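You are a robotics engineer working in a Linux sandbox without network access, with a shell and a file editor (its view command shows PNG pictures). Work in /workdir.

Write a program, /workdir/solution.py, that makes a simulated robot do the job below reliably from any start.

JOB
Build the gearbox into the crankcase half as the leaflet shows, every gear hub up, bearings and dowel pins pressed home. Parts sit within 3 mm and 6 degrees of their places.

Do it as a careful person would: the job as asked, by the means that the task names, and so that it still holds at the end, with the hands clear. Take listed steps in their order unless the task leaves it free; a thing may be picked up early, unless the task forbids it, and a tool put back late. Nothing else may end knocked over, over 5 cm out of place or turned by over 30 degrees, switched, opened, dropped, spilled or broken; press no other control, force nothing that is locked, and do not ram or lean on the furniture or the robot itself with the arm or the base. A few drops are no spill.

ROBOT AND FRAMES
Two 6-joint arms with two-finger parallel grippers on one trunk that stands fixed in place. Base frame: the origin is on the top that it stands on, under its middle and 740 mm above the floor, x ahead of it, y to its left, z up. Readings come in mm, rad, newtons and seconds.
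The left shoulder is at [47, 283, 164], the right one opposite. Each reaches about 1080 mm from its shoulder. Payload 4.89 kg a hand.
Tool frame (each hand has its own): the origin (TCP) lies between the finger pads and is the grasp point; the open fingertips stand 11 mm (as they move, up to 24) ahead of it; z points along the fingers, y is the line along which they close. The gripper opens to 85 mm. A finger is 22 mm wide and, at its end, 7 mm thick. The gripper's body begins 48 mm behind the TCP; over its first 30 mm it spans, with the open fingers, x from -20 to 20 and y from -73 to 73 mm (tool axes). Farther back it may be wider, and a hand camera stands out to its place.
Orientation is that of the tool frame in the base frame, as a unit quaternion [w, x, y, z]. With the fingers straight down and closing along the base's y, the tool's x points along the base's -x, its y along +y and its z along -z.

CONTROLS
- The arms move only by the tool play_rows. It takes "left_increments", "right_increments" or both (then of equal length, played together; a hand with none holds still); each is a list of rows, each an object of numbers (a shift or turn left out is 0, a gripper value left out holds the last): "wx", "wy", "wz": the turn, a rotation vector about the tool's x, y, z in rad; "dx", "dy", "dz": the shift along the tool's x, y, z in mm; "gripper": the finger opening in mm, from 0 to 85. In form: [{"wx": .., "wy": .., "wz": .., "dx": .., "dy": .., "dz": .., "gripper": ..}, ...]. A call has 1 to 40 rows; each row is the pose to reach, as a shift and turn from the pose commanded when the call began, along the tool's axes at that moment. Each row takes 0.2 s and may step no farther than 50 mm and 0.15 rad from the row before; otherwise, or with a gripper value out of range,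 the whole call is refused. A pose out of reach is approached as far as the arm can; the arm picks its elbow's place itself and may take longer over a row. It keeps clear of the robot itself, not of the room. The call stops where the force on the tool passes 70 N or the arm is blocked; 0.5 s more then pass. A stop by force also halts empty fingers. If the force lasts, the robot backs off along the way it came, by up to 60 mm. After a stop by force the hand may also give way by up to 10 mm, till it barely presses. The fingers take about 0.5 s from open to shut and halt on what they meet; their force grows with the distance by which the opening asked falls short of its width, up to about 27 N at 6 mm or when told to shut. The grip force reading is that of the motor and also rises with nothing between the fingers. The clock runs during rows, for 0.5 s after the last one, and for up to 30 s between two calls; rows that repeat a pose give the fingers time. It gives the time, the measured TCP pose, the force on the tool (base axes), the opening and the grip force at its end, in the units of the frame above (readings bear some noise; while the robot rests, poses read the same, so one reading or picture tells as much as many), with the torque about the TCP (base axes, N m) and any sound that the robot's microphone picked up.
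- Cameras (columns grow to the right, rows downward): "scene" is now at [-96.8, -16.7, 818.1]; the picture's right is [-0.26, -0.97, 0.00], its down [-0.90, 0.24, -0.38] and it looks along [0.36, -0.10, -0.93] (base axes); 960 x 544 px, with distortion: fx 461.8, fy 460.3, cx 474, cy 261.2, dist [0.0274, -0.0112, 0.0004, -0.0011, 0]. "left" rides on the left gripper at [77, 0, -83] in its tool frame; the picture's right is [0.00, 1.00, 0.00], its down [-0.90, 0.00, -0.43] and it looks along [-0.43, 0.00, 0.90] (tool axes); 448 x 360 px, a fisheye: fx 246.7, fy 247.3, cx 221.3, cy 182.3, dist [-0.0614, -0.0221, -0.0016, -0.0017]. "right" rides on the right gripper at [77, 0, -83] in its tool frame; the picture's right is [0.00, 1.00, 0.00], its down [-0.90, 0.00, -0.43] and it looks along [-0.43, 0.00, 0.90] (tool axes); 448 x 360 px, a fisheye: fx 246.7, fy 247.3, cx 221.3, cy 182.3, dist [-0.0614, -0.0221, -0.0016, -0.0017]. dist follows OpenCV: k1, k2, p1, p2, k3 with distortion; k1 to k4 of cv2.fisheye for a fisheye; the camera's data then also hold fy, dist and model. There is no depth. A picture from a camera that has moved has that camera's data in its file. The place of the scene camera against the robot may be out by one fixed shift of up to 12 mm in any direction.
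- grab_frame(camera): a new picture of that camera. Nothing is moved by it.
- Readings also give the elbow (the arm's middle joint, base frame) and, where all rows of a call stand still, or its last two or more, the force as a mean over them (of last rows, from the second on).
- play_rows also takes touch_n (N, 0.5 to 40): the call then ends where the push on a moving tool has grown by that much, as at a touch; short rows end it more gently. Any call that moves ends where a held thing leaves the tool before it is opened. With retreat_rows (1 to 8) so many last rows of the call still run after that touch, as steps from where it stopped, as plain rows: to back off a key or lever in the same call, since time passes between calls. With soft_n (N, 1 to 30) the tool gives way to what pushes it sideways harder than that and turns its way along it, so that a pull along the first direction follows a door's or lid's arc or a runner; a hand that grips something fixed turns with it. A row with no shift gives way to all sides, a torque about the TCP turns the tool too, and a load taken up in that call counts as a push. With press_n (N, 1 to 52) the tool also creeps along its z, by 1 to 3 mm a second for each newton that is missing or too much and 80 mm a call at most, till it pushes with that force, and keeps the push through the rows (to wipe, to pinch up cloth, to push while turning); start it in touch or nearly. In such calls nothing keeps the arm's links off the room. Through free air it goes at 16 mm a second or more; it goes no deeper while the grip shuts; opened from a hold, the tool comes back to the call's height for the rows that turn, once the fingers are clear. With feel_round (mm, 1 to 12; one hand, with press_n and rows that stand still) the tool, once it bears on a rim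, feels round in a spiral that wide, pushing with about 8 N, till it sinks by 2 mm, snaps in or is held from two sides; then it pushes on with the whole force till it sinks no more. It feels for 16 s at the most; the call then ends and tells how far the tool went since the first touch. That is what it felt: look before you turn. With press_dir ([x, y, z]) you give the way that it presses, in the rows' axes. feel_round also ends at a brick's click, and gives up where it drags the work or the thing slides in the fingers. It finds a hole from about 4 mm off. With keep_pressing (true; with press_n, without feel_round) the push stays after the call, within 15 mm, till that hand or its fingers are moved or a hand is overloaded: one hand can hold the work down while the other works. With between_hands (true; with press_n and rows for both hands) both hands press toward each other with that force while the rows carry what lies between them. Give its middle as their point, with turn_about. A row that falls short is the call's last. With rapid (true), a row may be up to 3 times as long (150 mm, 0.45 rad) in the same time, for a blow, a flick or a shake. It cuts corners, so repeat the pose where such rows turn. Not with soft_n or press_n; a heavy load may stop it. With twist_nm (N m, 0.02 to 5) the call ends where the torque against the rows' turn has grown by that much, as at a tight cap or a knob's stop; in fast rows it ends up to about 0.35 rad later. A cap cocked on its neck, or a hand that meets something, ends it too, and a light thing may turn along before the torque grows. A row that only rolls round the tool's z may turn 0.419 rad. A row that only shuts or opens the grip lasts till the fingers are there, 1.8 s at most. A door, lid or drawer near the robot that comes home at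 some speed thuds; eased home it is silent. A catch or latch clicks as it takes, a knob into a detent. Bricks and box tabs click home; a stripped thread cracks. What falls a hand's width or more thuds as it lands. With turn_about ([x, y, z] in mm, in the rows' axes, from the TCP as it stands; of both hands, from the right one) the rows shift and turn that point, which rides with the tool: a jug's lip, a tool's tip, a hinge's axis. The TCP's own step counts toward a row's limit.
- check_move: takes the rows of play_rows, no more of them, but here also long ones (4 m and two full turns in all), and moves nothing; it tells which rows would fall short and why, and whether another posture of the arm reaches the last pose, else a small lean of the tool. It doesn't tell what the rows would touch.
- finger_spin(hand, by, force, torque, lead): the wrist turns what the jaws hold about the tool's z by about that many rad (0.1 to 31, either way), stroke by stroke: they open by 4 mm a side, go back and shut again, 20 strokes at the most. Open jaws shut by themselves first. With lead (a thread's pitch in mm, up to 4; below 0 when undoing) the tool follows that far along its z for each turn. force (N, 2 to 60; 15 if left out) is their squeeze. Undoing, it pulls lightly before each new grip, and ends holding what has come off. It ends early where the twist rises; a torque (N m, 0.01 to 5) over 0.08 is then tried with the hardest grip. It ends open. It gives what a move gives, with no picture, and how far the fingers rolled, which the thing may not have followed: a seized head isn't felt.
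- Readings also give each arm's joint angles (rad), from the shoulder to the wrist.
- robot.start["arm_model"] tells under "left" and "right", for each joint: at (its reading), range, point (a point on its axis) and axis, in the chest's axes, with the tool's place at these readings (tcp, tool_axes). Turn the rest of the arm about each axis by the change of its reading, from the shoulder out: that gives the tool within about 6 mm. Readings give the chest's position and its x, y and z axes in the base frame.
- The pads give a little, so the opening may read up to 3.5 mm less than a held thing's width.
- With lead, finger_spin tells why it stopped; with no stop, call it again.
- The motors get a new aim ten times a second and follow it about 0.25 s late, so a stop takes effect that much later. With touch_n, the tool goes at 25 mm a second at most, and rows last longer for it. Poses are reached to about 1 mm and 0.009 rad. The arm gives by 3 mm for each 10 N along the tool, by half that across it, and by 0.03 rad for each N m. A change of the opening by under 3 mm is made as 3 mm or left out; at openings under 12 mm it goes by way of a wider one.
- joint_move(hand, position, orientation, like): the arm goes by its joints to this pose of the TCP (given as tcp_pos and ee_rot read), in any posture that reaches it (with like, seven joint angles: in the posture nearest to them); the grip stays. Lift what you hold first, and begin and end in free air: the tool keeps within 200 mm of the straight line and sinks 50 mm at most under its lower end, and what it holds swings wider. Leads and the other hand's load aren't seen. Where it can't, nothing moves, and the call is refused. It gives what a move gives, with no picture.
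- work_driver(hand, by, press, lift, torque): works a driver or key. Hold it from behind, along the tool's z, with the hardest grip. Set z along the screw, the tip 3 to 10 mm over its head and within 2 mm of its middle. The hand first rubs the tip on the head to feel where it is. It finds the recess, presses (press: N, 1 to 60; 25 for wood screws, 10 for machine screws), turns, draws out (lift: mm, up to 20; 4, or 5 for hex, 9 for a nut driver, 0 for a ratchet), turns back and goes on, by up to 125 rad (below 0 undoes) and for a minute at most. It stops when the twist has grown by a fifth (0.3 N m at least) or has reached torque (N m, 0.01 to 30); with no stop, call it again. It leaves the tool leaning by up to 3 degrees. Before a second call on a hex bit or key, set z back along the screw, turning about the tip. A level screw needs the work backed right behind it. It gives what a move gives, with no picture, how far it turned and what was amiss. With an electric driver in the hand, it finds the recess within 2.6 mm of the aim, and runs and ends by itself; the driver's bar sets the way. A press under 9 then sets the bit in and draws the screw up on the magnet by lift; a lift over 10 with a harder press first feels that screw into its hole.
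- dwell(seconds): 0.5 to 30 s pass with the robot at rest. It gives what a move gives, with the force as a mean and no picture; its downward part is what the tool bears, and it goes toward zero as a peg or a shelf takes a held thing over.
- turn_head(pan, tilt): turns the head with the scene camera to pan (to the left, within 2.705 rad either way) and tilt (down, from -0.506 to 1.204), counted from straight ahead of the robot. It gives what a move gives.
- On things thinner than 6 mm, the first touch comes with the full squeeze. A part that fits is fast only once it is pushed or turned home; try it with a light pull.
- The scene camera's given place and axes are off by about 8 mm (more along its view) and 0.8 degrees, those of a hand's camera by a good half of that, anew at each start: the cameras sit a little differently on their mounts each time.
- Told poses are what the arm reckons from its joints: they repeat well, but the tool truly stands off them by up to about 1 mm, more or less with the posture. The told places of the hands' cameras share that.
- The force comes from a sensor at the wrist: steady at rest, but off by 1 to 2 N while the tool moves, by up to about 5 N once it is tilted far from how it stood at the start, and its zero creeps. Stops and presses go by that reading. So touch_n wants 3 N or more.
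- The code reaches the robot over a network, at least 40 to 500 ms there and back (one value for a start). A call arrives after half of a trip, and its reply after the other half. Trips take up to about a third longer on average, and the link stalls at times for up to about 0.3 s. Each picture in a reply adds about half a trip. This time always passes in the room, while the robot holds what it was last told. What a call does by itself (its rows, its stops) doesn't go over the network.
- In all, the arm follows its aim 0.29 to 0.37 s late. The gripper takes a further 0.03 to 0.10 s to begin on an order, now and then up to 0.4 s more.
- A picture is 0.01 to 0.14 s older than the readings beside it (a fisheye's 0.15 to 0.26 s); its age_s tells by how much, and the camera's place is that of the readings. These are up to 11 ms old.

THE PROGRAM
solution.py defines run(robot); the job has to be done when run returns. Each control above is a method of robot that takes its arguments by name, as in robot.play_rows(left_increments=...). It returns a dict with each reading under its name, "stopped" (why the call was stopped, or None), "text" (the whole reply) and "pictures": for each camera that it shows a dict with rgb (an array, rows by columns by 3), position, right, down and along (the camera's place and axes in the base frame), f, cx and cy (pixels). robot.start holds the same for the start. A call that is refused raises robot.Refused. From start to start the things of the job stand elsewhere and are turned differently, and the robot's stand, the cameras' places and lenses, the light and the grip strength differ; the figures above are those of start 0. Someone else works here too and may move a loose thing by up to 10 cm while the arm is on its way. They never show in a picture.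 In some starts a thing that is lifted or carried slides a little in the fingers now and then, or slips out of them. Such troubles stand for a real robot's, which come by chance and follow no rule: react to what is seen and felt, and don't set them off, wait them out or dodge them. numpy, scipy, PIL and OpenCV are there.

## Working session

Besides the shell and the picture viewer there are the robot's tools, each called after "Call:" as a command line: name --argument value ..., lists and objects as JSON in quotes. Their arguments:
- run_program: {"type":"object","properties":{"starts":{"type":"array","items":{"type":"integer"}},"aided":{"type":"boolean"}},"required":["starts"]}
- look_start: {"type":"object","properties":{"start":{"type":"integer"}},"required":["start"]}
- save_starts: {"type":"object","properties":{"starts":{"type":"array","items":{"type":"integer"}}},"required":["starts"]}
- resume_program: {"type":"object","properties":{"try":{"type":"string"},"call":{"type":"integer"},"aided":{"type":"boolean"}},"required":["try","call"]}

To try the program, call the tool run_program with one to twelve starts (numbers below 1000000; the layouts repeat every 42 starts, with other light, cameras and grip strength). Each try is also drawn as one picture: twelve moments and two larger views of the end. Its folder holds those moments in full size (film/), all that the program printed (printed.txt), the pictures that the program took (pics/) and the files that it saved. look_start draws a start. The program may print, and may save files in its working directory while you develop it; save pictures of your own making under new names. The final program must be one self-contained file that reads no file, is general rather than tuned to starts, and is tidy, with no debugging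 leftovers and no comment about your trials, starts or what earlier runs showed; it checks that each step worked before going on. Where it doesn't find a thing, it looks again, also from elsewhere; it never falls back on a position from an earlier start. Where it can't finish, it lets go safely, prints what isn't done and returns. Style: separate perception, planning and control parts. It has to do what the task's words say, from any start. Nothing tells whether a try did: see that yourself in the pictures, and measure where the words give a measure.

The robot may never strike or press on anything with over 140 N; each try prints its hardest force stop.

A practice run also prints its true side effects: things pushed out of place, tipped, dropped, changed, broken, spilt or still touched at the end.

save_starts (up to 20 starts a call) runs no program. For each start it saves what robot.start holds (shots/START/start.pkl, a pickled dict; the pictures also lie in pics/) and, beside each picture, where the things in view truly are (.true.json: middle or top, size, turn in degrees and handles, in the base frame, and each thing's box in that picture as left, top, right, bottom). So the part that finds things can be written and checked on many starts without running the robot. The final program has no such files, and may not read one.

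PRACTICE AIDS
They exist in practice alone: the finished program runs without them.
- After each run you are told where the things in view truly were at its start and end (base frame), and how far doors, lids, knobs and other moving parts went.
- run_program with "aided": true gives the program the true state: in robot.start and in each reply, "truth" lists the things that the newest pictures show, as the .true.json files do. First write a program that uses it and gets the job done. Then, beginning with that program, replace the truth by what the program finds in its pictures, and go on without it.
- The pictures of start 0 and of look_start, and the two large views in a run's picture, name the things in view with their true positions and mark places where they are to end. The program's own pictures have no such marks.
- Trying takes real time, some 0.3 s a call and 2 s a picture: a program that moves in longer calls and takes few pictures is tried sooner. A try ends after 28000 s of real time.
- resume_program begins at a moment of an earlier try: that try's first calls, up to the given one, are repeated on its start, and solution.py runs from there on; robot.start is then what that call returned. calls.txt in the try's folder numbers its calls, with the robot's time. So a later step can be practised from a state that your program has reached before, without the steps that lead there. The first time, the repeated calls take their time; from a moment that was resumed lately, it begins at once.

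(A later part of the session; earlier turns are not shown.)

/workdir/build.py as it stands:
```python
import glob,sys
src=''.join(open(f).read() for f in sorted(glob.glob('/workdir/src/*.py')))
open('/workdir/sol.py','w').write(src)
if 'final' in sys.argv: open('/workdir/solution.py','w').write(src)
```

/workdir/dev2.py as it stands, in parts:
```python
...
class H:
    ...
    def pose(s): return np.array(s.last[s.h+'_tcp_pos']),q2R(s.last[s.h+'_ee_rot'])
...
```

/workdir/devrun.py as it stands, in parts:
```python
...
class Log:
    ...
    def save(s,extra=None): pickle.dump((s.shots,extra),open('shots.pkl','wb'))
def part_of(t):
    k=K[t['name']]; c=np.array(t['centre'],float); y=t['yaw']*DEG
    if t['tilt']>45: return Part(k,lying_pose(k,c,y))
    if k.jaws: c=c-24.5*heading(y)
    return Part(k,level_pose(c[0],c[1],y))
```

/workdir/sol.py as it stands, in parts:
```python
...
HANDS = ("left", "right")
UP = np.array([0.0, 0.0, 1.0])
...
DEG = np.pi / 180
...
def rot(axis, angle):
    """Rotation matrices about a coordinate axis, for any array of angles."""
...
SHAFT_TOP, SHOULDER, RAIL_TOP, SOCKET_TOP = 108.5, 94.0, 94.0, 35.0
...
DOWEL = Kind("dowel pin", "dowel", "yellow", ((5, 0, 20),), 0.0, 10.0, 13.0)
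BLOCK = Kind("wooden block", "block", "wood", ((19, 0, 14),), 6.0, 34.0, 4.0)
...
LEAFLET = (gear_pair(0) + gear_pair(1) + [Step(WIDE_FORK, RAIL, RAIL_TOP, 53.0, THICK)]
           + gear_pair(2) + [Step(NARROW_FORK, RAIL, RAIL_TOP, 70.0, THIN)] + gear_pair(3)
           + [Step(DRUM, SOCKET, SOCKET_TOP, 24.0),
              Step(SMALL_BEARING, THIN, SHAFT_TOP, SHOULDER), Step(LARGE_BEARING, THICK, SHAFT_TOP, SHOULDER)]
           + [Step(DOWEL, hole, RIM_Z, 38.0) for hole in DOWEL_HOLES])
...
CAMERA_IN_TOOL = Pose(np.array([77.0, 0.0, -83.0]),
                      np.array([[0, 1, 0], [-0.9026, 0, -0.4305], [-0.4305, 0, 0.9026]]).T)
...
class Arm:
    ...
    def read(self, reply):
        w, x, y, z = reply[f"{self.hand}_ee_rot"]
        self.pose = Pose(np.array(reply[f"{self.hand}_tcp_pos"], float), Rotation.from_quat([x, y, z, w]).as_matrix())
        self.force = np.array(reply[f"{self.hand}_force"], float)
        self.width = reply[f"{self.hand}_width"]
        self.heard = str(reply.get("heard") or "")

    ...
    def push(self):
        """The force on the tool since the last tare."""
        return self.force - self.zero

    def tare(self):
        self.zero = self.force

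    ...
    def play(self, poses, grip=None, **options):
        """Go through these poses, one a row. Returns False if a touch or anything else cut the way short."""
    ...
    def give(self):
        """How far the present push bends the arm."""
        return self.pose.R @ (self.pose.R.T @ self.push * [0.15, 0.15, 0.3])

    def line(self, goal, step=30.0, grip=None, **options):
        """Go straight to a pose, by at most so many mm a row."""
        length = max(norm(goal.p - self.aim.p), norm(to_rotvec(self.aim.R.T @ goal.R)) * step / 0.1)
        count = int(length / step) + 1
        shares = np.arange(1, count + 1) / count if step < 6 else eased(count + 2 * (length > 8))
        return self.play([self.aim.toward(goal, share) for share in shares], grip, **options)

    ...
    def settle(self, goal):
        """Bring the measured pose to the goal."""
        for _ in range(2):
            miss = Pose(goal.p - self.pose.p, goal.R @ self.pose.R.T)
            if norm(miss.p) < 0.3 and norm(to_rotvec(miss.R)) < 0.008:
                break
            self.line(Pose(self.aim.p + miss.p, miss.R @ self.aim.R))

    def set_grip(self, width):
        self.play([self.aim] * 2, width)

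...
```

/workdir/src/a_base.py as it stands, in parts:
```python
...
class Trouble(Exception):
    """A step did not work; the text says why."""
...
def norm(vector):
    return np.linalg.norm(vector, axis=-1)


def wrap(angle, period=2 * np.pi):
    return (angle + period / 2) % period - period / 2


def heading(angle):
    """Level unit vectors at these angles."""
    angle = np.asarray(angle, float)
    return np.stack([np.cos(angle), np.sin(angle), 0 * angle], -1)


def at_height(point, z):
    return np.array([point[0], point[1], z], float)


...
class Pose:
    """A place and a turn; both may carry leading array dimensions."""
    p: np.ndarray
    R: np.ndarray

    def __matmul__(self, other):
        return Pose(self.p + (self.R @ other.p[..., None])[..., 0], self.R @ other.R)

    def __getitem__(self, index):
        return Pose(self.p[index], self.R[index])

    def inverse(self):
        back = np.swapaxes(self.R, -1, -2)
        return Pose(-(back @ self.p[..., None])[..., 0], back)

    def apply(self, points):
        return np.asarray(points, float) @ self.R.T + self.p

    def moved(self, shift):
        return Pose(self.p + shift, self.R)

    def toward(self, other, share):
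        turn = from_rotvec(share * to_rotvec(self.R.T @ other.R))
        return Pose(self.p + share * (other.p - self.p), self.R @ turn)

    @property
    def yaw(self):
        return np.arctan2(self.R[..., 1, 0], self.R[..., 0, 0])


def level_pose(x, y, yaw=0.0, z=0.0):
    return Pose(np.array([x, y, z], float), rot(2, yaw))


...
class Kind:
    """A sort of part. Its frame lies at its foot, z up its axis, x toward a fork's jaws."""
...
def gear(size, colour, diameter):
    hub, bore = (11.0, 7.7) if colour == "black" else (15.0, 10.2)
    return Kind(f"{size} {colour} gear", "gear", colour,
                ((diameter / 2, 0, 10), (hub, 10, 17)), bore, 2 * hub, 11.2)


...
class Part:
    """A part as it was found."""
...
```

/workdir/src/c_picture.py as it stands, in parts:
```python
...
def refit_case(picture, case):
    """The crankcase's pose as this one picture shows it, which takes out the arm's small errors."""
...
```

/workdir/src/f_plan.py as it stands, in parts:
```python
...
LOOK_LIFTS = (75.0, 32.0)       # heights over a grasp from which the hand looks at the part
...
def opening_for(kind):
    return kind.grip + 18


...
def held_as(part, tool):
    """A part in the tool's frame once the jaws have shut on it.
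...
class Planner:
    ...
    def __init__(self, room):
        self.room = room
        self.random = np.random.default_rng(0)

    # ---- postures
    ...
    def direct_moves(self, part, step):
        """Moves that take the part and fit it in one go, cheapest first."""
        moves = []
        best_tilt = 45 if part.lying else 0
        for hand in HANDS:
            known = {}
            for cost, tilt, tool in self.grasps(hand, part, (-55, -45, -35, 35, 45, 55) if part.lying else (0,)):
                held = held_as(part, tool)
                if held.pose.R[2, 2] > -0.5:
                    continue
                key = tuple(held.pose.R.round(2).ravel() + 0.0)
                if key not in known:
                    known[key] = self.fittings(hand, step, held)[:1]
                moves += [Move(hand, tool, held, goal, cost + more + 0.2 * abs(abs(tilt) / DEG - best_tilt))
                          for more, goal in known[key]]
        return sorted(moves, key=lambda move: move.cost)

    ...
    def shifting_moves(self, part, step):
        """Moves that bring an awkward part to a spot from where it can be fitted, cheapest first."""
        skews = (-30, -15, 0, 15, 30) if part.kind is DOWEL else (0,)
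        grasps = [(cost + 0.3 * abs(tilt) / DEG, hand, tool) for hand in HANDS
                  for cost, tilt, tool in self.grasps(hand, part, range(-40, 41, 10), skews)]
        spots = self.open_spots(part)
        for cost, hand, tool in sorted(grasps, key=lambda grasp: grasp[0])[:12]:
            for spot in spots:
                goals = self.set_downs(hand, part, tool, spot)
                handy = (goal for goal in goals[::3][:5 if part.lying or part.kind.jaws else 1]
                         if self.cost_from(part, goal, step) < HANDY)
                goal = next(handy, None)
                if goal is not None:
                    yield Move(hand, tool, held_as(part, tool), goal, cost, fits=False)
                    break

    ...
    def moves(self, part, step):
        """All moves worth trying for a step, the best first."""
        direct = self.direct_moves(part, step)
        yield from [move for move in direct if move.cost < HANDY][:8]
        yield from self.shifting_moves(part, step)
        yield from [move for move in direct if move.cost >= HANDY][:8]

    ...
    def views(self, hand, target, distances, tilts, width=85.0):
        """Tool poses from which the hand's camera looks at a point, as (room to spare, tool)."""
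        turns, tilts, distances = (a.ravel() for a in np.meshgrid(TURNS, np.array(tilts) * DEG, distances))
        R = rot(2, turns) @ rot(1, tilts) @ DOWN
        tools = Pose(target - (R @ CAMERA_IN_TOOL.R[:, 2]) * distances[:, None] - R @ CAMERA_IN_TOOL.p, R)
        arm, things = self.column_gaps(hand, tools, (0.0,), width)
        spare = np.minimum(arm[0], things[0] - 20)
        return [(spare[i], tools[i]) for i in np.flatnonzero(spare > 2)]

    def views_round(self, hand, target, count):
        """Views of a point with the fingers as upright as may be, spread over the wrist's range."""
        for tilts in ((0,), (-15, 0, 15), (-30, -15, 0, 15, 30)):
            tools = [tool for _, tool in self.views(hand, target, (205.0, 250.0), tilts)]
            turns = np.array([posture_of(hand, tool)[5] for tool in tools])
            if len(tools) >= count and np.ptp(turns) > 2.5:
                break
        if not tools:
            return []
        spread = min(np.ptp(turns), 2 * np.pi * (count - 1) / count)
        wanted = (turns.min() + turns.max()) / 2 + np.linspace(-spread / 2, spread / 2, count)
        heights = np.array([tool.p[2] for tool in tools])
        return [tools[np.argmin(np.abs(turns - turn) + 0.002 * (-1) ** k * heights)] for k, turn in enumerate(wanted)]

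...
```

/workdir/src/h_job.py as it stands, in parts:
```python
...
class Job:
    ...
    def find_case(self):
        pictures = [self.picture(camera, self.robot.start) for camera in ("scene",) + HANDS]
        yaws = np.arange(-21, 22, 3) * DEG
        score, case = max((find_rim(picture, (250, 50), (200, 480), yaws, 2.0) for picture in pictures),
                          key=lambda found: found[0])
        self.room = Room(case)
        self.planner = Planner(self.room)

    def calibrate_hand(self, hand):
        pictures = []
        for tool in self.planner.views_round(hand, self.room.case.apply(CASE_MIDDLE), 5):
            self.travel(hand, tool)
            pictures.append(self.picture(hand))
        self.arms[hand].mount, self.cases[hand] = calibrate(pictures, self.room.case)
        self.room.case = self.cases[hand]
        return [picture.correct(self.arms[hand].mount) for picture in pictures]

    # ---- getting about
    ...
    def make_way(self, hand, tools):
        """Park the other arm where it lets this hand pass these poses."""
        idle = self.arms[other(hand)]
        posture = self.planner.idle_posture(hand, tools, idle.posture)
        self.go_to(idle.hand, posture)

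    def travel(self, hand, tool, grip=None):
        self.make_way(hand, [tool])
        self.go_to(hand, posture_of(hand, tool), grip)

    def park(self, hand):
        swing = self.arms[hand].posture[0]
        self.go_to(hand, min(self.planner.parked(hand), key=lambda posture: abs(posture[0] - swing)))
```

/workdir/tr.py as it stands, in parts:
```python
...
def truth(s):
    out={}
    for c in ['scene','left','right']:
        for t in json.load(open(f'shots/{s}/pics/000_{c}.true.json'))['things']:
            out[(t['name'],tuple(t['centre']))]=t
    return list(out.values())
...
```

```bash
cd /workdir; python - <<'E'
s=open('src/f_plan.py').read()
s=s.replace('''        self.random = np.random.default_rng(0)
''','''        self.hands = []         # those whose cameras are calibrated
        self.random = np.random.default_rng(0)
''').replace('''        for hand in HANDS:
            known''','''        for hand in self.hands:
            known''').replace("hand, tool) for hand in HANDS","hand, tool) for hand in self.hands")
s=s.replace('''        for tilts in ((0,), (-15, 0, 15), (-30, -15, 0, 15, 30)):
            tools = [tool for _, tool in self.views(hand, target, (205.0, 250.0), tilts)]''','''        for tilts, distances in (((0,), (205, 250)), ((-15, 0, 15), (205, 250)), (range(-60, 61, 15), (230, 300))):
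            tools = [tool for _, tool in self.views(hand, target, np.array(distances, float), tilts)]''')
s=s.replace("        spare = np.minimum(arm[0], things[0] - 20)\n","        spare = np.minimum(arm[0], things[0] - 20) - 99 * ((R @ CAMERA_IN_TOOL.R[:, 2])[:, 2] > -0.65)\n")
open('src/f_plan.py','w').write(s)
s=open('src/h_job.py').read()
s=s.replace('''        self.room.case = self.cases[hand]
''','''        self.room.case = self.cases[hand]
        self.planner.hands.append(hand)
''')
s+='''
    # ---- taking a part

    def take(self, part, move):
        """Pick the part up, looking at it on the way down."""
        arm, kind, grasp = self.arms[move.hand], part.kind, move.grasp
        self.travel(arm.hand, grasp.moved(LOOK_LIFTS[0] * UP), opening_for(kind), also=[grasp])
        for lift in LOOK_LIFTS:
            if lift < LOOK_LIFTS[0]:
                arm.line(grasp.moved(lift * UP))
            found = self.locate(arm.hand, part)
            if found is None:
                self.room.loose.remove(part)
                raise Trouble(f"the {kind.name} is not where it was")
            turn = wrap(found.yaw - part.yaw) if kind.jaws or part.lying else 0.0
            shift = norm(found.middle - part.middle)
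            grasp = Pose(found.middle, rot(2, turn)) @ grasp.moved(-part.middle)
            part.pose = found.pose
            if shift > 9 or abs(turn) > 15 * DEG:
                raise Trouble(f"the {kind.name} lies otherwise than thought")
        arm.line(grasp.moved(12 * UP), 5.0, touch_n=4)
        arm.settle(grasp.moved(12 * UP))
        arm.tare()
        if not arm.shift(-12 * UP, 3.0, touch_n=4) and arm.pose.p[2] > grasp.p[2] + 2:
            raise Trouble(f"the fingers met something beside the {kind.name}")
        held = held_as(part, arm.pose)
        arm.set_grip(0)
        if abs(arm.width - kind.grip) > 2.5:
            arm.set_grip(opening_for(kind))
            raise Trouble(f"the grip on the {kind.name} is not right")
        self.room.loose.remove(part)
        arm.held = held
        arm.shift(LOOK_LIFTS[0] * UP, 20.0)

    def set_down(self, move):
        arm = self.arms[move.hand]
        tool = move.goal @ arm.held.pose.inverse()
        self.travel(arm.hand, tool.moved(60 * UP), also=[tool])
        arm.line(tool.moved(6 * UP), 15.0)
        arm.tare()
        arm.shift(-8 * UP, 1.0, touch_n=3)
        part = Part(arm.held.kind, move.goal)
        arm.set_grip(opening_for(part.kind))
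        arm.held = None
        self.room.loose.append(part)
        arm.shift(LOOK_LIFTS[0] * UP)

    # ---- fitting a part

    def carry_over(self, step, move):
        """Bring the held part over its place, just above where it enters."""
        arm = self.arms[move.hand]
        tool_at = lambda z: move.goal.moved((z - move.goal.p[2]) * UP) @ arm.held.pose.inverse()
        high = tool_at(SHAFT_TOP + 12 if step.kind is not DOWEL else step.entry + 14)
        self.travel(arm.hand, high, also=[tool_at(move.goal.p[2])])
        look = max(step.entry, SHAFT_TOP * bool(step.kind.jaws)) + 8
        arm.line(tool_at(look), 15.0)
        picture = self.picture(arm.hand)
        case = refit_case(picture, self.cases[arm.hand])
        self.check_held(picture, arm)
        seat = Pose(at_height(case.apply(at_height(step.place, 0)), look),
                    rot(2, case.yaw + step.yaw) if step.kind.jaws else move.goal.R)
        arm.settle(seat @ arm.held.pose.inverse())
        arm.tare()
'''
s=s.replace('''    def travel(self, hand, tool, grip=None):
        self.make_way(hand, [tool])''','''    def travel(self, hand, tool, grip=None, also=()):
        self.make_way(hand, [tool, *also])''')
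open('src/h_job.py','w').write(s)
E
python build.py; cat >> devrun.py <<'E'
class Aided(Job):
    def setup(s):
        r=s.robot; s.find_case()
        for h in HANDS: s.park(h)
        r.tag='scene'; s.picture('scene'); r.tag='cal'
        for h in HANDS:
            try: s.calibrate_hand(h); s.park(h)
            except Trouble as e: print(h,e)
        s.room.loose=[part_of(t) for n,v in r.truth.items() if n in K for t in v]+[Part(BLOCK,s.room.case@level_pose(195,165))]
        for t in r.truth.get('gearbox leaflet',[]): s.room.leaflet=level_pose(*t['centre'][:2],(t['yaw']+90)*DEG)@level_pose(-96,0); s.room.leaflet_half=215
        print('case',{h:c.p.round(1) for h,c in s.cases.items()},len(s.room.loose))
    def locate(s,hand,part):
        s.robot.tag='look '+part.kind.name; s.picture(hand)
        c=[part_of(t) for t in s.robot.seen.get(part.kind.name,[])]
        c=[p for p in c if norm(p.middle-part.middle)<30]
        return c[0] if c else None
    def check_held(s,picture,arm): pass
    def tell(s,kind,hand=None):
        if hand: s.picture(hand)
        return [((s.room.case.inverse().apply(t['centre'])).round(1).tolist(),t['yaw'],t['tilt'],t['foot_top_z']) for t in s.robot.seen.get(kind.name,[])]
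    def dump(s,name='job.pkl',**more):
        r=s.robot; s.robot=None
        for a in s.arms.values(): a.robot=None
        pickle.dump((s,more),open(name,'wb')); s.robot=r
        for a in s.arms.values(): a.robot=r
        print('dumped',name,'after call',r.n)
def load(name,r):
    j,more=pickle.load(open(name,'rb')); j.robot=r
    for a in j.arms.values(): a.robot=r
    return j,more
def foot(a): return (a.pose@a.held.pose).p[2]
E
cat > solution.py <<'E'
import sys; sys.path.insert(0,'/workdir')
from devrun import *
def spiral(a,centre,r0,r1,z,n):
    an=2*np.pi*np.arange(1,n+1)/n; rr=np.linspace(r0,r1,n+1)[1:]
    return a.play([Pose(at_height(centre,z)+r*heading(t),a.aim.R) for r,t in zip(rr,an)],touch_n=4)
def st(a,tag,c): print(f'  {tag} foot {foot(a):.1f} aimfoot {(a.aim@a.held.pose).p[2]:.1f} xy',(a.pose.p-c)[:2].round(1),'aim',(a.aim.p-c)[:2].round(1),'F',a.push.round(1),'t',a.robot.last['time'],a.heard)
def run(robot):
    r=Log(robot); j=Aided(r)
    try:
        j.setup()
        for i,step in enumerate(LEAFLET[:2]):
            part=[p for p in j.room.loose if p.kind is step.kind][0]
            move=next(j.planner.moves(part,step)); a=j.arms[move.hand]
            j.take(part,move); print(step.kind.name,move.hand,a.width,a.held.pose.p.round(1)); r.tag='held'; j.carry_over(step,move); j.dump(f'job{i}.pkl',move=move)
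            c=a.pose.p.copy(); A0=a.aim
            for off in ((0,0),(1,0),(0,1),(-1,0),(0,-1)):
                a.line(A0.moved(np.array([*off,0.]))); a.tare()
                ok=a.shift((96-foot(a))*UP,2.,touch_n=3); st(a,f'{off} j {ok}',c)
                ok=a.shift((88-foot(a))*UP,.6,touch_n=3); st(a,f's {ok}',c)
                if not ok:
                    z=a.pose.p[2]-a.give()[2]-1.0; cc=a.aim.p.copy(); f0=foot(a)
                    for k in range(5):
                        ok=spiral(a,cc,.4*k,.4*k+.4,z,8+2*k); st(a,f'ring{k} {ok}',c)
                        if a.push[2]<1.2 or not ok: break
                    ok=a.shift((88-foot(a))*UP,.6,touch_n=3); st(a,f's {ok}',c)
                print('  ',j.tell(step.kind,a.hand))
                if off!=(0,-1): a.shift((A0.p[2]-a.aim.p[2])*UP,5.)
            ok=a.shift((move.goal.p[2]-foot(a))*UP,3.,touch_n=6); st(a,f'down {ok}',c)
            a.set_grip(step.kind.grip+8); a.held=None; a.shift((150-a.aim.p[2])*UP); print('  ',j.tell(step.kind,a.hand)); j.room.built.append(step)
    except Exception: traceback.print_exc(file=sys.stdout)
    r.save()
E
```

```text
(no output)
```

Call:
run_program --starts '[8]' --aided true

```text
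start 8: the program ran to its end; ended at 288 s after 141 calls; force stops 0; side effects: none; picture: runs/014_start8/film.png
truly, at the start (base frame, mm): smallest black gear middle [347.0, 414.0, 9.0], turned -87.0 degrees; largest silver gear middle [494.0, -185.0, 9.0], turned 119.0 degrees; small black gear middle [489.0, 507.0, 9.0], turned -114.0 degrees; large silver gear middle [416.0, 64.0, 9.0], turned -38.0 degrees; large black gear middle [310.0, 343.0, 9.0], turned -121.0 degrees; small silver gear middle [244.0, -160.0, 9.0], turned -41.0 degrees; largest black gear middle [275.0, 434.0, 9.0], turned 139.0 degrees; smallest silver gear middle [104.0, 135.0, 9.0], turned -23.0 degrees; wide shift fork middle [464.0, 167.0, 8.0], turned 170.0 degrees; narrow shift fork middle [220.0, 345.0, 8.0], turned -158.0 degrees; shift drum middle [449.0, 376.0, 35.0], turned 32.0 degrees; small ball bearing middle [381.0, 462.0, 5.0], turned -180.0 degrees; large ball bearing middle [383.0, -95.0, 6.0], turned 172.0 degrees; dowel pin middle [419.0, 494.0, 5.0], turned 171.0 degrees; dowel pin middle [315.0, 561.0, 5.0], turned -22.0 degrees; gearbox leaflet middle [629.0, 204.0, 133.0], turned -90.0 degrees
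truly, at the end (base frame, mm): smallest black gear middle [305.0, 234.0, 35.0], turned 89.0 degrees; largest silver gear middle [305.0, 182.0, 35.0], turned 61.0 degrees; small black gear middle [489.0, 507.0, 9.0], turned -114.0 degrees; large silver gear middle [416.0, 64.0, 9.0], turned -38.0 degrees; large black gear middle [310.0, 343.0, 9.0], turned -121.0 degrees; small silver gear middle [244.0, -160.0, 9.0], turned -41.0 degrees; largest black gear middle [275.0, 434.0, 9.0], turned 139.0 degrees; smallest silver gear middle [104.0, 135.0, 9.0], turned -23.0 degrees; wide shift fork middle [464.0, 167.0, 8.0], turned 170.0 degrees; narrow shift fork middle [220.0, 345.0, 8.0], turned -158.0 degrees; shift drum middle [449.0, 376.0, 35.0], turned 32.0 degrees; small ball bearing middle [381.0, 462.0, 5.0], turned -180.0 degrees; large ball bearing middle [383.0, -95.0, 6.0], turned 172.0 degrees; dowel pin middle [419.0, 494.0, 5.0], turned 171.0 degrees; dowel pin middle [315.0, 561.0, 5.0], turned -22.0 degrees; gearbox leaflet middle [629.0, 204.0, 133.0], turned -90.0 degrees
.6 0.2 0.9] t 184.5 
   [([0.7, 25.3, 35.0], 89.0, 0, [26.0, 43.0])]
largest silver gear left 30.0 [-0.3 -0.  34.9]
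dumped job1.pkl after call 102
  (0, 0) j True foot 96.3 aimfoot 96.1 xy [ 0.4 -0.6] aim [-0.1 -0.2] F [-0.4  0.1  0. ] t 218.9 
  s False foot 94.7 aimfoot 94.6 xy [ 0.3 -0.1] aim [-0.1 -0.2] F [-0.3  0.4  0.3] t 220.8 
  ring0 True foot 94.2 aimfoot 93.6 xy [0.5 0. ] aim [ 0.3 -0.2] F [0.2 0.6 0.7] t 223.4 
  s False foot 93.7 aimfoot 93.6 xy [ 0.8 -0.1] aim [ 0.3 -0.2] F [0.  0.5 0.3] t 225.0 
   [([1.1, -27.7, 102.0], 70.0, 2, [92.0, 112.0])]
  (1, 0) j True foot 96.2 aimfoot 95.7 xy [ 1.3 -0.3] aim [ 0.9 -0.2] F [0.5 0.5 1.1] t 231.7 
  s False foot 93.2 aimfoot 93.0 xy [1.1 0.2] aim [ 0.9 -0.2] F [0.2 0.4 0.8] t 233.8 
  ring0 False foot 92.4 aimfoot 92.2 xy [ 1.2 -0.1] aim [ 0.9 -0.2] F [0.4 0.3 0.8] t 236.9 
  s False foot 92.2 aimfoot 91.8 xy [ 1.2 -0.1] aim [ 0.9 -0.2] F [0.1 0.6 1.2] t 238.3 
   [([1.1, -27.7, 100.0], 70.0, 3, [89.0, 111.0])]
  (0, 1) j True foot 96.4 aimfoot 95.7 xy [1.2 0.6] aim [-0.1  0.8] F [-0.2 -0.5  0.9] t 245.2 
  s True foot 88.2 aimfoot 87.3 xy [0.7 0.7] aim [-0.1  0.8] F [ 0.  -0.5  0.9] t 249.2 
   [([1.1, -26.7, 96.0], 70.0, 3, [86.0, 107.0])]
  (-1, 0) j True foot 96.6 aimfoot 96.0 xy [-0.4 -0.4] aim [-1.1 -0.2] F [-0.5 -0.7  1. ] t 256.1 
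  s False foot 94.0 aimfoot 94.1 xy [0.2 0.1] aim [-1.1 -0.2] F [ 2.2 -1.  -0.1] t 258.7 
  ring0 True foot 94.0 aimfoot 93.0 xy [0.2 0. ] aim [-0.7 -0.2] F [ 1.4 -0.6  3.3] t 261.3 
  ring1 False foot 94.0 aimfoot 93.0 xy [-0.1 -0.5] aim [-0.4 -0.4] F [ 1.1 -0.4  1.4] t 263.8 
  s False foot 93.7 aimfoot 93.0 xy [ 0.4 -0.6] aim [-0.4 -0.4] F [0.7 0.1 0.8] t 265.1 
   [([1.1, -28.7, 102.0], 70.0, 5, [90.0, 113.0])]
  (0, -1) j False foot 99.1 aimfoot 98.8 xy [ 0.4 -1.3] aim [-0.1 -1.2] F [-0.4  0.3  0.6] t 271.8 
  s False foot 98.8 aimfoot 98.5 xy [ 0.4 -1.3] aim [-0.1 -1.2] F [-0.1  1.1  0.7] t 273.2 
  ring0 True foot 98.8 aimfoot 97.6 xy [ 0.5 -1.4] aim [ 0.3 -1.2] F [-1.1  3.3  1.6] t 275.7 
  ring1 True foot 98.5 aimfoot 97.6 xy [ 0.8 -1.3] aim [ 0.7 -1.2] F [-1.1  2.9  1.4] t 278.7 
  ring2 False foot 98.3 aimfoot 97.6 xy [-0.2 -1.3] aim [-0.8 -2. ] F [-0.1  0.7  1. ] t 281.1 
  s False foot 98.2 aimfoot 97.6 xy [-0.2 -1.3] aim [-0.8 -2. ] F [-0.3  0.7  1.5] t 282.4 
   [([0.1, -28.7, 106.0], 70.0, 5, [94.0, 118.0])]
  down False foot 97.3 aimfoot 97.6 xy [ 0.1 -1.2] aim [-0.8 -2. ] F [ 2.5  4.1 -0.6] t 284.3 
   [([1.1, -26.7, 35.0], 61.0, 0, [26.0, 43.0])]
```

```bash
cd /workdir; head -42 runs/014_start8/printed.txt | cut -c1-150; tail -3 runs/014_start8/calls.txt | cut -c1-200; ls -la --time-style=full-iso runs/014_start8 | head -12
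```

```text
case {'left': array([303.3, 206.9,   0. ]), 'right': array([304.1, 208.7,   0. ])} 16
smallest black gear left 22.0 [-0.4  0.  35. ]
dumped job0.pkl after call 41
  (0, 0) j True foot 95.6 aimfoot 95.6 xy [ 0.5 -0.1] aim [ 0.5 -0.1] F [0.1 0.  0.2] t 99.2 
  s False foot 94.4 aimfoot 94.2 xy [0.7 0.5] aim [ 0.5 -0.1] F [0.9 0.8 0.7] t 101.3 
  ring0 True foot 94.3 aimfoot 93.2 xy [0.7 0.6] aim [ 0.9 -0.1] F [0.8 0.9 3.1] t 103.8 
  ring1 True foot 94.4 aimfoot 93.2 xy [0.7 0.2] aim [ 1.3 -0.1] F [0.6 2.6 3.6] t 106.8 
  ring2 True foot 93.9 aimfoot 93.2 xy [1.3 0. ] aim [ 1.7 -0.1] F [0.9 0.9 0.8] t 110.2 
  s False foot 93.3 aimfoot 93.2 xy [1.5 0.3] aim [ 1.7 -0.1] F [ 0.2  0.3 -0.4] t 111.8 
   [([0.7, 24.3, 102.0], 119.0, 3, [92.0, 111.0])]
  (1, 0) j True foot 95.8 aimfoot 95.6 xy [ 1.7 -0.3] aim [ 1.5 -0.1] F [0.3 0.5 0.8] t 118.6 
  s False foot 93.5 aimfoot 93.2 xy [1.8 0.1] aim [ 1.5 -0.1] F [ 0.2 -0.1  0.8] t 121.0 
  ring0 True foot 93.2 aimfoot 92.3 xy [1.6 0.2] aim [ 1.9 -0.1] F [0.7 1.1 0.6] t 123.6 
  s False foot 88.7 aimfoot 88.3 xy [1.5 0.7] aim [ 1.9 -0.1] F [0.6 0.7 1.3] t 126.5 
   [([0.7, 25.3, 96.0], 110.0, 6, [87.0, 106.0])]
  (0, 1) j True foot 96.3 aimfoot 95.9 xy [0.6 1.1] aim [0.5 0.9] F [0.3 0.4 0.9] t 133.6 
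  s False foot 94.2 aimfoot 94.0 xy [1.2 0.2] aim [0.5 0.9] F [ 1.9 -0.3  0.7] t 135.7 
  ring0 True foot 94.3 aimfoot 93.0 xy [0.9 0.6] aim [0.9 0.9] F [ 2.3 -0.3  3.7] t 138.2 
  ring1 True foot 94.1 aimfoot 93.0 xy [0.8 0.5] aim [1.3 0.9] F [1.1 0.6 1.6] t 141.2 
  ring2 True foot 93.9 aimfoot 93.0 xy [1.6 0.4] aim [1.7 0.9] F [0.4 0.5 1.5] t 144.6 
  ring3 False foot 93.7 aimfoot 93.0 xy [1. 2.] aim [0.9 2.1] F [ 1.  -0.3  0.7] t 146.6 
  s False foot 93.5 aimfoot 93.0 xy [1.  2.1] aim [0.9 2.1] F [ 1.4 -0.5  0.8] t 147.8 
   [([0.7, 25.3, 102.0], 108.0, 1, [93.0, 110.0])]
  (-1, 0) j False foot 106.7 aimfoot 106.2 xy [-1.1  0.8] aim [-0.5 -0.1] F [ 0.9 -0.3  1.1] t 153.8 
  s False foot 106.4 aimfoot 106.0 xy [-0.8  0.9] aim [-0.5 -0.1] F [ 1.1 -0.3  1.4] t 155.6 
  ring0 True foot 106.3 aimfoot 105.0 xy [-0.8  0.9] aim [-0.1 -0.1] F [1.1 0.3 3.2] t 158.3 
  ring1 False foot 105.2 aimfoot 105.0 xy [-0.8  0.8] aim [-0.8  0.4] F [1.1 0.8 0.7] t 160.8 
  s False foot 97.9 aimfoot 97.9 xy [-0.4  0.2] aim [-0.8  0.4] F [1.9 1.4 0.3] t 165.1 
   [([-0.3, 24.3, 106.0], 108.0, 1, [97.0, 115.0])]
  (0, -1) j False foot 107.2 aimfoot 107.1 xy [ 0.3 -1.4] aim [ 0.5 -1.1] F [0.4 0.3 0.6] t 170.7 
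  s False foot 106.8 aimfoot 106.7 xy [ 0.6 -1.1] aim [ 0.5 -1.1] F [0.1 0.5 0.4] t 172.6 
  ring0 True foot 106.7 aimfoot 105.7 xy [ 0.6 -1.2] aim [ 0.9 -1.1] F [0.4 0.8 3.5] t 175.1 
  ring1 True foot 106.6 aimfoot 105.7 xy [ 1.2 -1.9] aim [ 1.3 -1.1] F [-0.4  1.3  3.5] t 178.1 
  ring2 False foot 107.1 aimfoot 105.7 xy [ 0.  -2.5] aim [ 0.1 -2.1] F [0.2 1.6 1.9] t 180.9 
  s False foot 106.5 aimfoot 105.7 xy [ 0.7 -2.2] aim [ 0.1 -2.1] F [0.2 0.  0.9] t 182.6 
   [([-0.3, 22.3, 115.0], 107.0, 6, [105.0, 124.0])]
  down False foot 106.0 aimfoot 105.7 xy [ 0.3 -2.9] aim [ 0.1 -2.1] F [0.6 0.2 0.9] t 184.5 
   [([0.7, 25.3, 35.0], 89.0, 0, [26.0, 43.0])]
largest silver gear left 30.0 [-0.3 -0.  34.9]
dumped job1.pkl after call 102
  (0, 0) j True foot 96.3 aimfoot 96.1 xy [ 0.4 -0.6] aim [-0.1 -0.2] F [-0.4  0.1  0. ] t 218.9 
  s False foot 94.7 aimfoot 94.6 xy [ 0.3 -0.1] aim [-0.1 -0.2] F [-0.3  0.4  0.3] t 220.8 
139 286.3 s play_rows
140 287.9 s play_rows
141 288.1 s grab_frame
total 20112
drwxr-xr-x  4 agent agent     4096 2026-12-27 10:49:41.090597727 +0000 .
drwxr-xr-x 14 agent agent     4096 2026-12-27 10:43:32.610614275 +0000 ..
-rw-r--r--  1 agent agent     2977 1970-01-01 00:00:00.000000000 +0000 calls.txt
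drwxr-xr-x  2 agent agent     4096 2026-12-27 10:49:41.082597727 +0000 film
-rw-r--r--  1 agent agent  1498853 1970-01-01 00:00:00.000000000 +0000 film.png
-rw-r--r--  1 agent agent   651319 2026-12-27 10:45:27.064744285 +0000 job0.pkl
-rw-r--r--  1 agent agent   651215 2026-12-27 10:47:59.865854084 +0000 job1.pkl
drwxr-xr-x  2 agent agent     4096 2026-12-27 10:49:26.199947873 +0000 pics
-rw-r--r--  1 agent agent     5561 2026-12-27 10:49:26.218598395 +0000 printed.txt
-rw-r--r--  1 agent agent 17755715 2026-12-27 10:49:26.238598394 +0000 shots.pkl
-rw-r--r--  1 agent agent     2010 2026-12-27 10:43:32.617855364 +0000 solution.py
```

```bash
cd /workdir
python - <<'E'
s=open('src/a_base.py').read()
s=s.replace('''    return Kind(f"{size} {colour} gear", "gear", colour,
                ((diameter / 2, 0, 10), (hub, 10, 17)), bore, 2 * hub, 11.2)''','''    # Fingertips that rest on the face keep a gear from tipping. One with no face to speak of is taken by its teeth.
    grip, grip_z = (2 * hub, 10.0) if diameter > 2 * hub + 10 else (diameter - 2.5, 2.0)
    return Kind(f"{size} {colour} gear", "gear", colour, ((diameter / 2, 0, 10), (hub, 10, 17)), bore, grip, grip_z)''')
s=s.replace('''    @property
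    def height(self):
        return max(piece[2] for piece in self.slices)
''','''    @property
    def height(self):
        return max(piece[2] for piece in self.slices)

    @property
    def taken_by_hub(self):
        return self.family == "gear" and self.grip_z >= self.slices[0][2]
''')
open('src/a_base.py','w').write(s)
s=open('src/h_job.py').read()
i=s.index("        arm.line(grasp.moved(12 * UP), 5.0"); j=s.index("        if abs(arm.width - kind.grip) > 2.5")
s=s[:i]+'''        arm.settle(grasp.moved(LOOK_LIFTS[-1] * UP))
        arm.tare()
        lowered = arm.shift((4 - LOOK_LIFTS[-1]) * UP, 5.0, kind.grip + 9, touch_n=4)
        if lowered:
            arm.shift((-7 if kind.taken_by_hub else -4) * UP, 1.5, touch_n=3)
        if arm.pose.p[2] > grasp.p[2] + 2:
            raise Trouble(f"the fingers met something beside the {kind.name}")
        held = held_as(part, Pose(at_height(arm.pose.p, grasp.p[2]), arm.pose.R) if kind.taken_by_hub else arm.pose)
        arm.set_grip(0)
        print('   grasp dz',round(arm.pose.p[2]-grasp.p[2],1),arm.push.round(1))
'''+s[j:]
open('src/h_job.py','w').write(s)
E
python build.py
cat > solution.py <<'E'
import sys; sys.path.insert(0,'/workdir')
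from devrun import *
def st(a,tag,c): print(f'  {tag} foot {foot(a):.1f} aim {(a.aim@a.held.pose).p[2]:.1f} xy',(a.pose.p-c)[:2].round(1),'aim',(a.aim.p-c)[:2].round(1),'F',a.push.round(1),a.heard)
def run(robot):
    r=Log(robot); j=Aided(r); print(time.strftime('%X'))
    try:
        j.setup()
        for i,step in enumerate(LEAFLET[:3]):
            part=[p for p in j.room.loose if p.kind is step.kind][0]
            move=next(j.planner.moves(part,step)); a=j.arms[move.hand]
            j.take(part,move); print(step.kind.name,move.hand,a.width,a.held.pose.p.round(1),a.aim.R[:2,0].round(1)); r.tag='held'; j.carry_over(step,move); j.dump(f'job{i}.pkl',move=move)
            c=a.pose.p.copy(); A0=a.aim; offs=((0,0),(1.2,0),(-.6,1),(-.6,-1))
            for off in offs:
                a.line(A0.moved(np.array([*off,0.]))); a.tare()
                ok=a.shift((84-foot(a))*UP,2.,touch_n=10); st(a,f'{off} {ok}',c)
                for k in range(4):
                    if ok: break
                    a.shift(-2.5*UP,1.5); st(a,'   lean',c)
                    a.shift(a.push*[.25,.25,0]); st(a,'   side',c)
                    ok=a.shift((84-foot(a))*UP,2.,touch_n=8); st(a,f'   on {ok}',c)
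                a.shift(a.push*[.15,.15,0])
                if off!=offs[-1]: a.shift((A0.p[2]-a.aim.p[2])*UP,5.)
            print('  ',j.tell(step.kind,a.hand))
            ok=a.shift((move.goal.p[2]-foot(a))*UP,5.,touch_n=8); st(a,f'down {ok} {move.goal.p[2]}',c)
            a.set_grip(step.kind.grip+8); a.held=None; a.shift((150-a.aim.p[2])*UP); print('  ',j.tell(step.kind,a.hand)); j.room.built.append(step)
    except Exception: traceback.print_exc(file=sys.stdout)
    r.save(); print(time.strftime('%X'))
E
```

```text
(no output)
```

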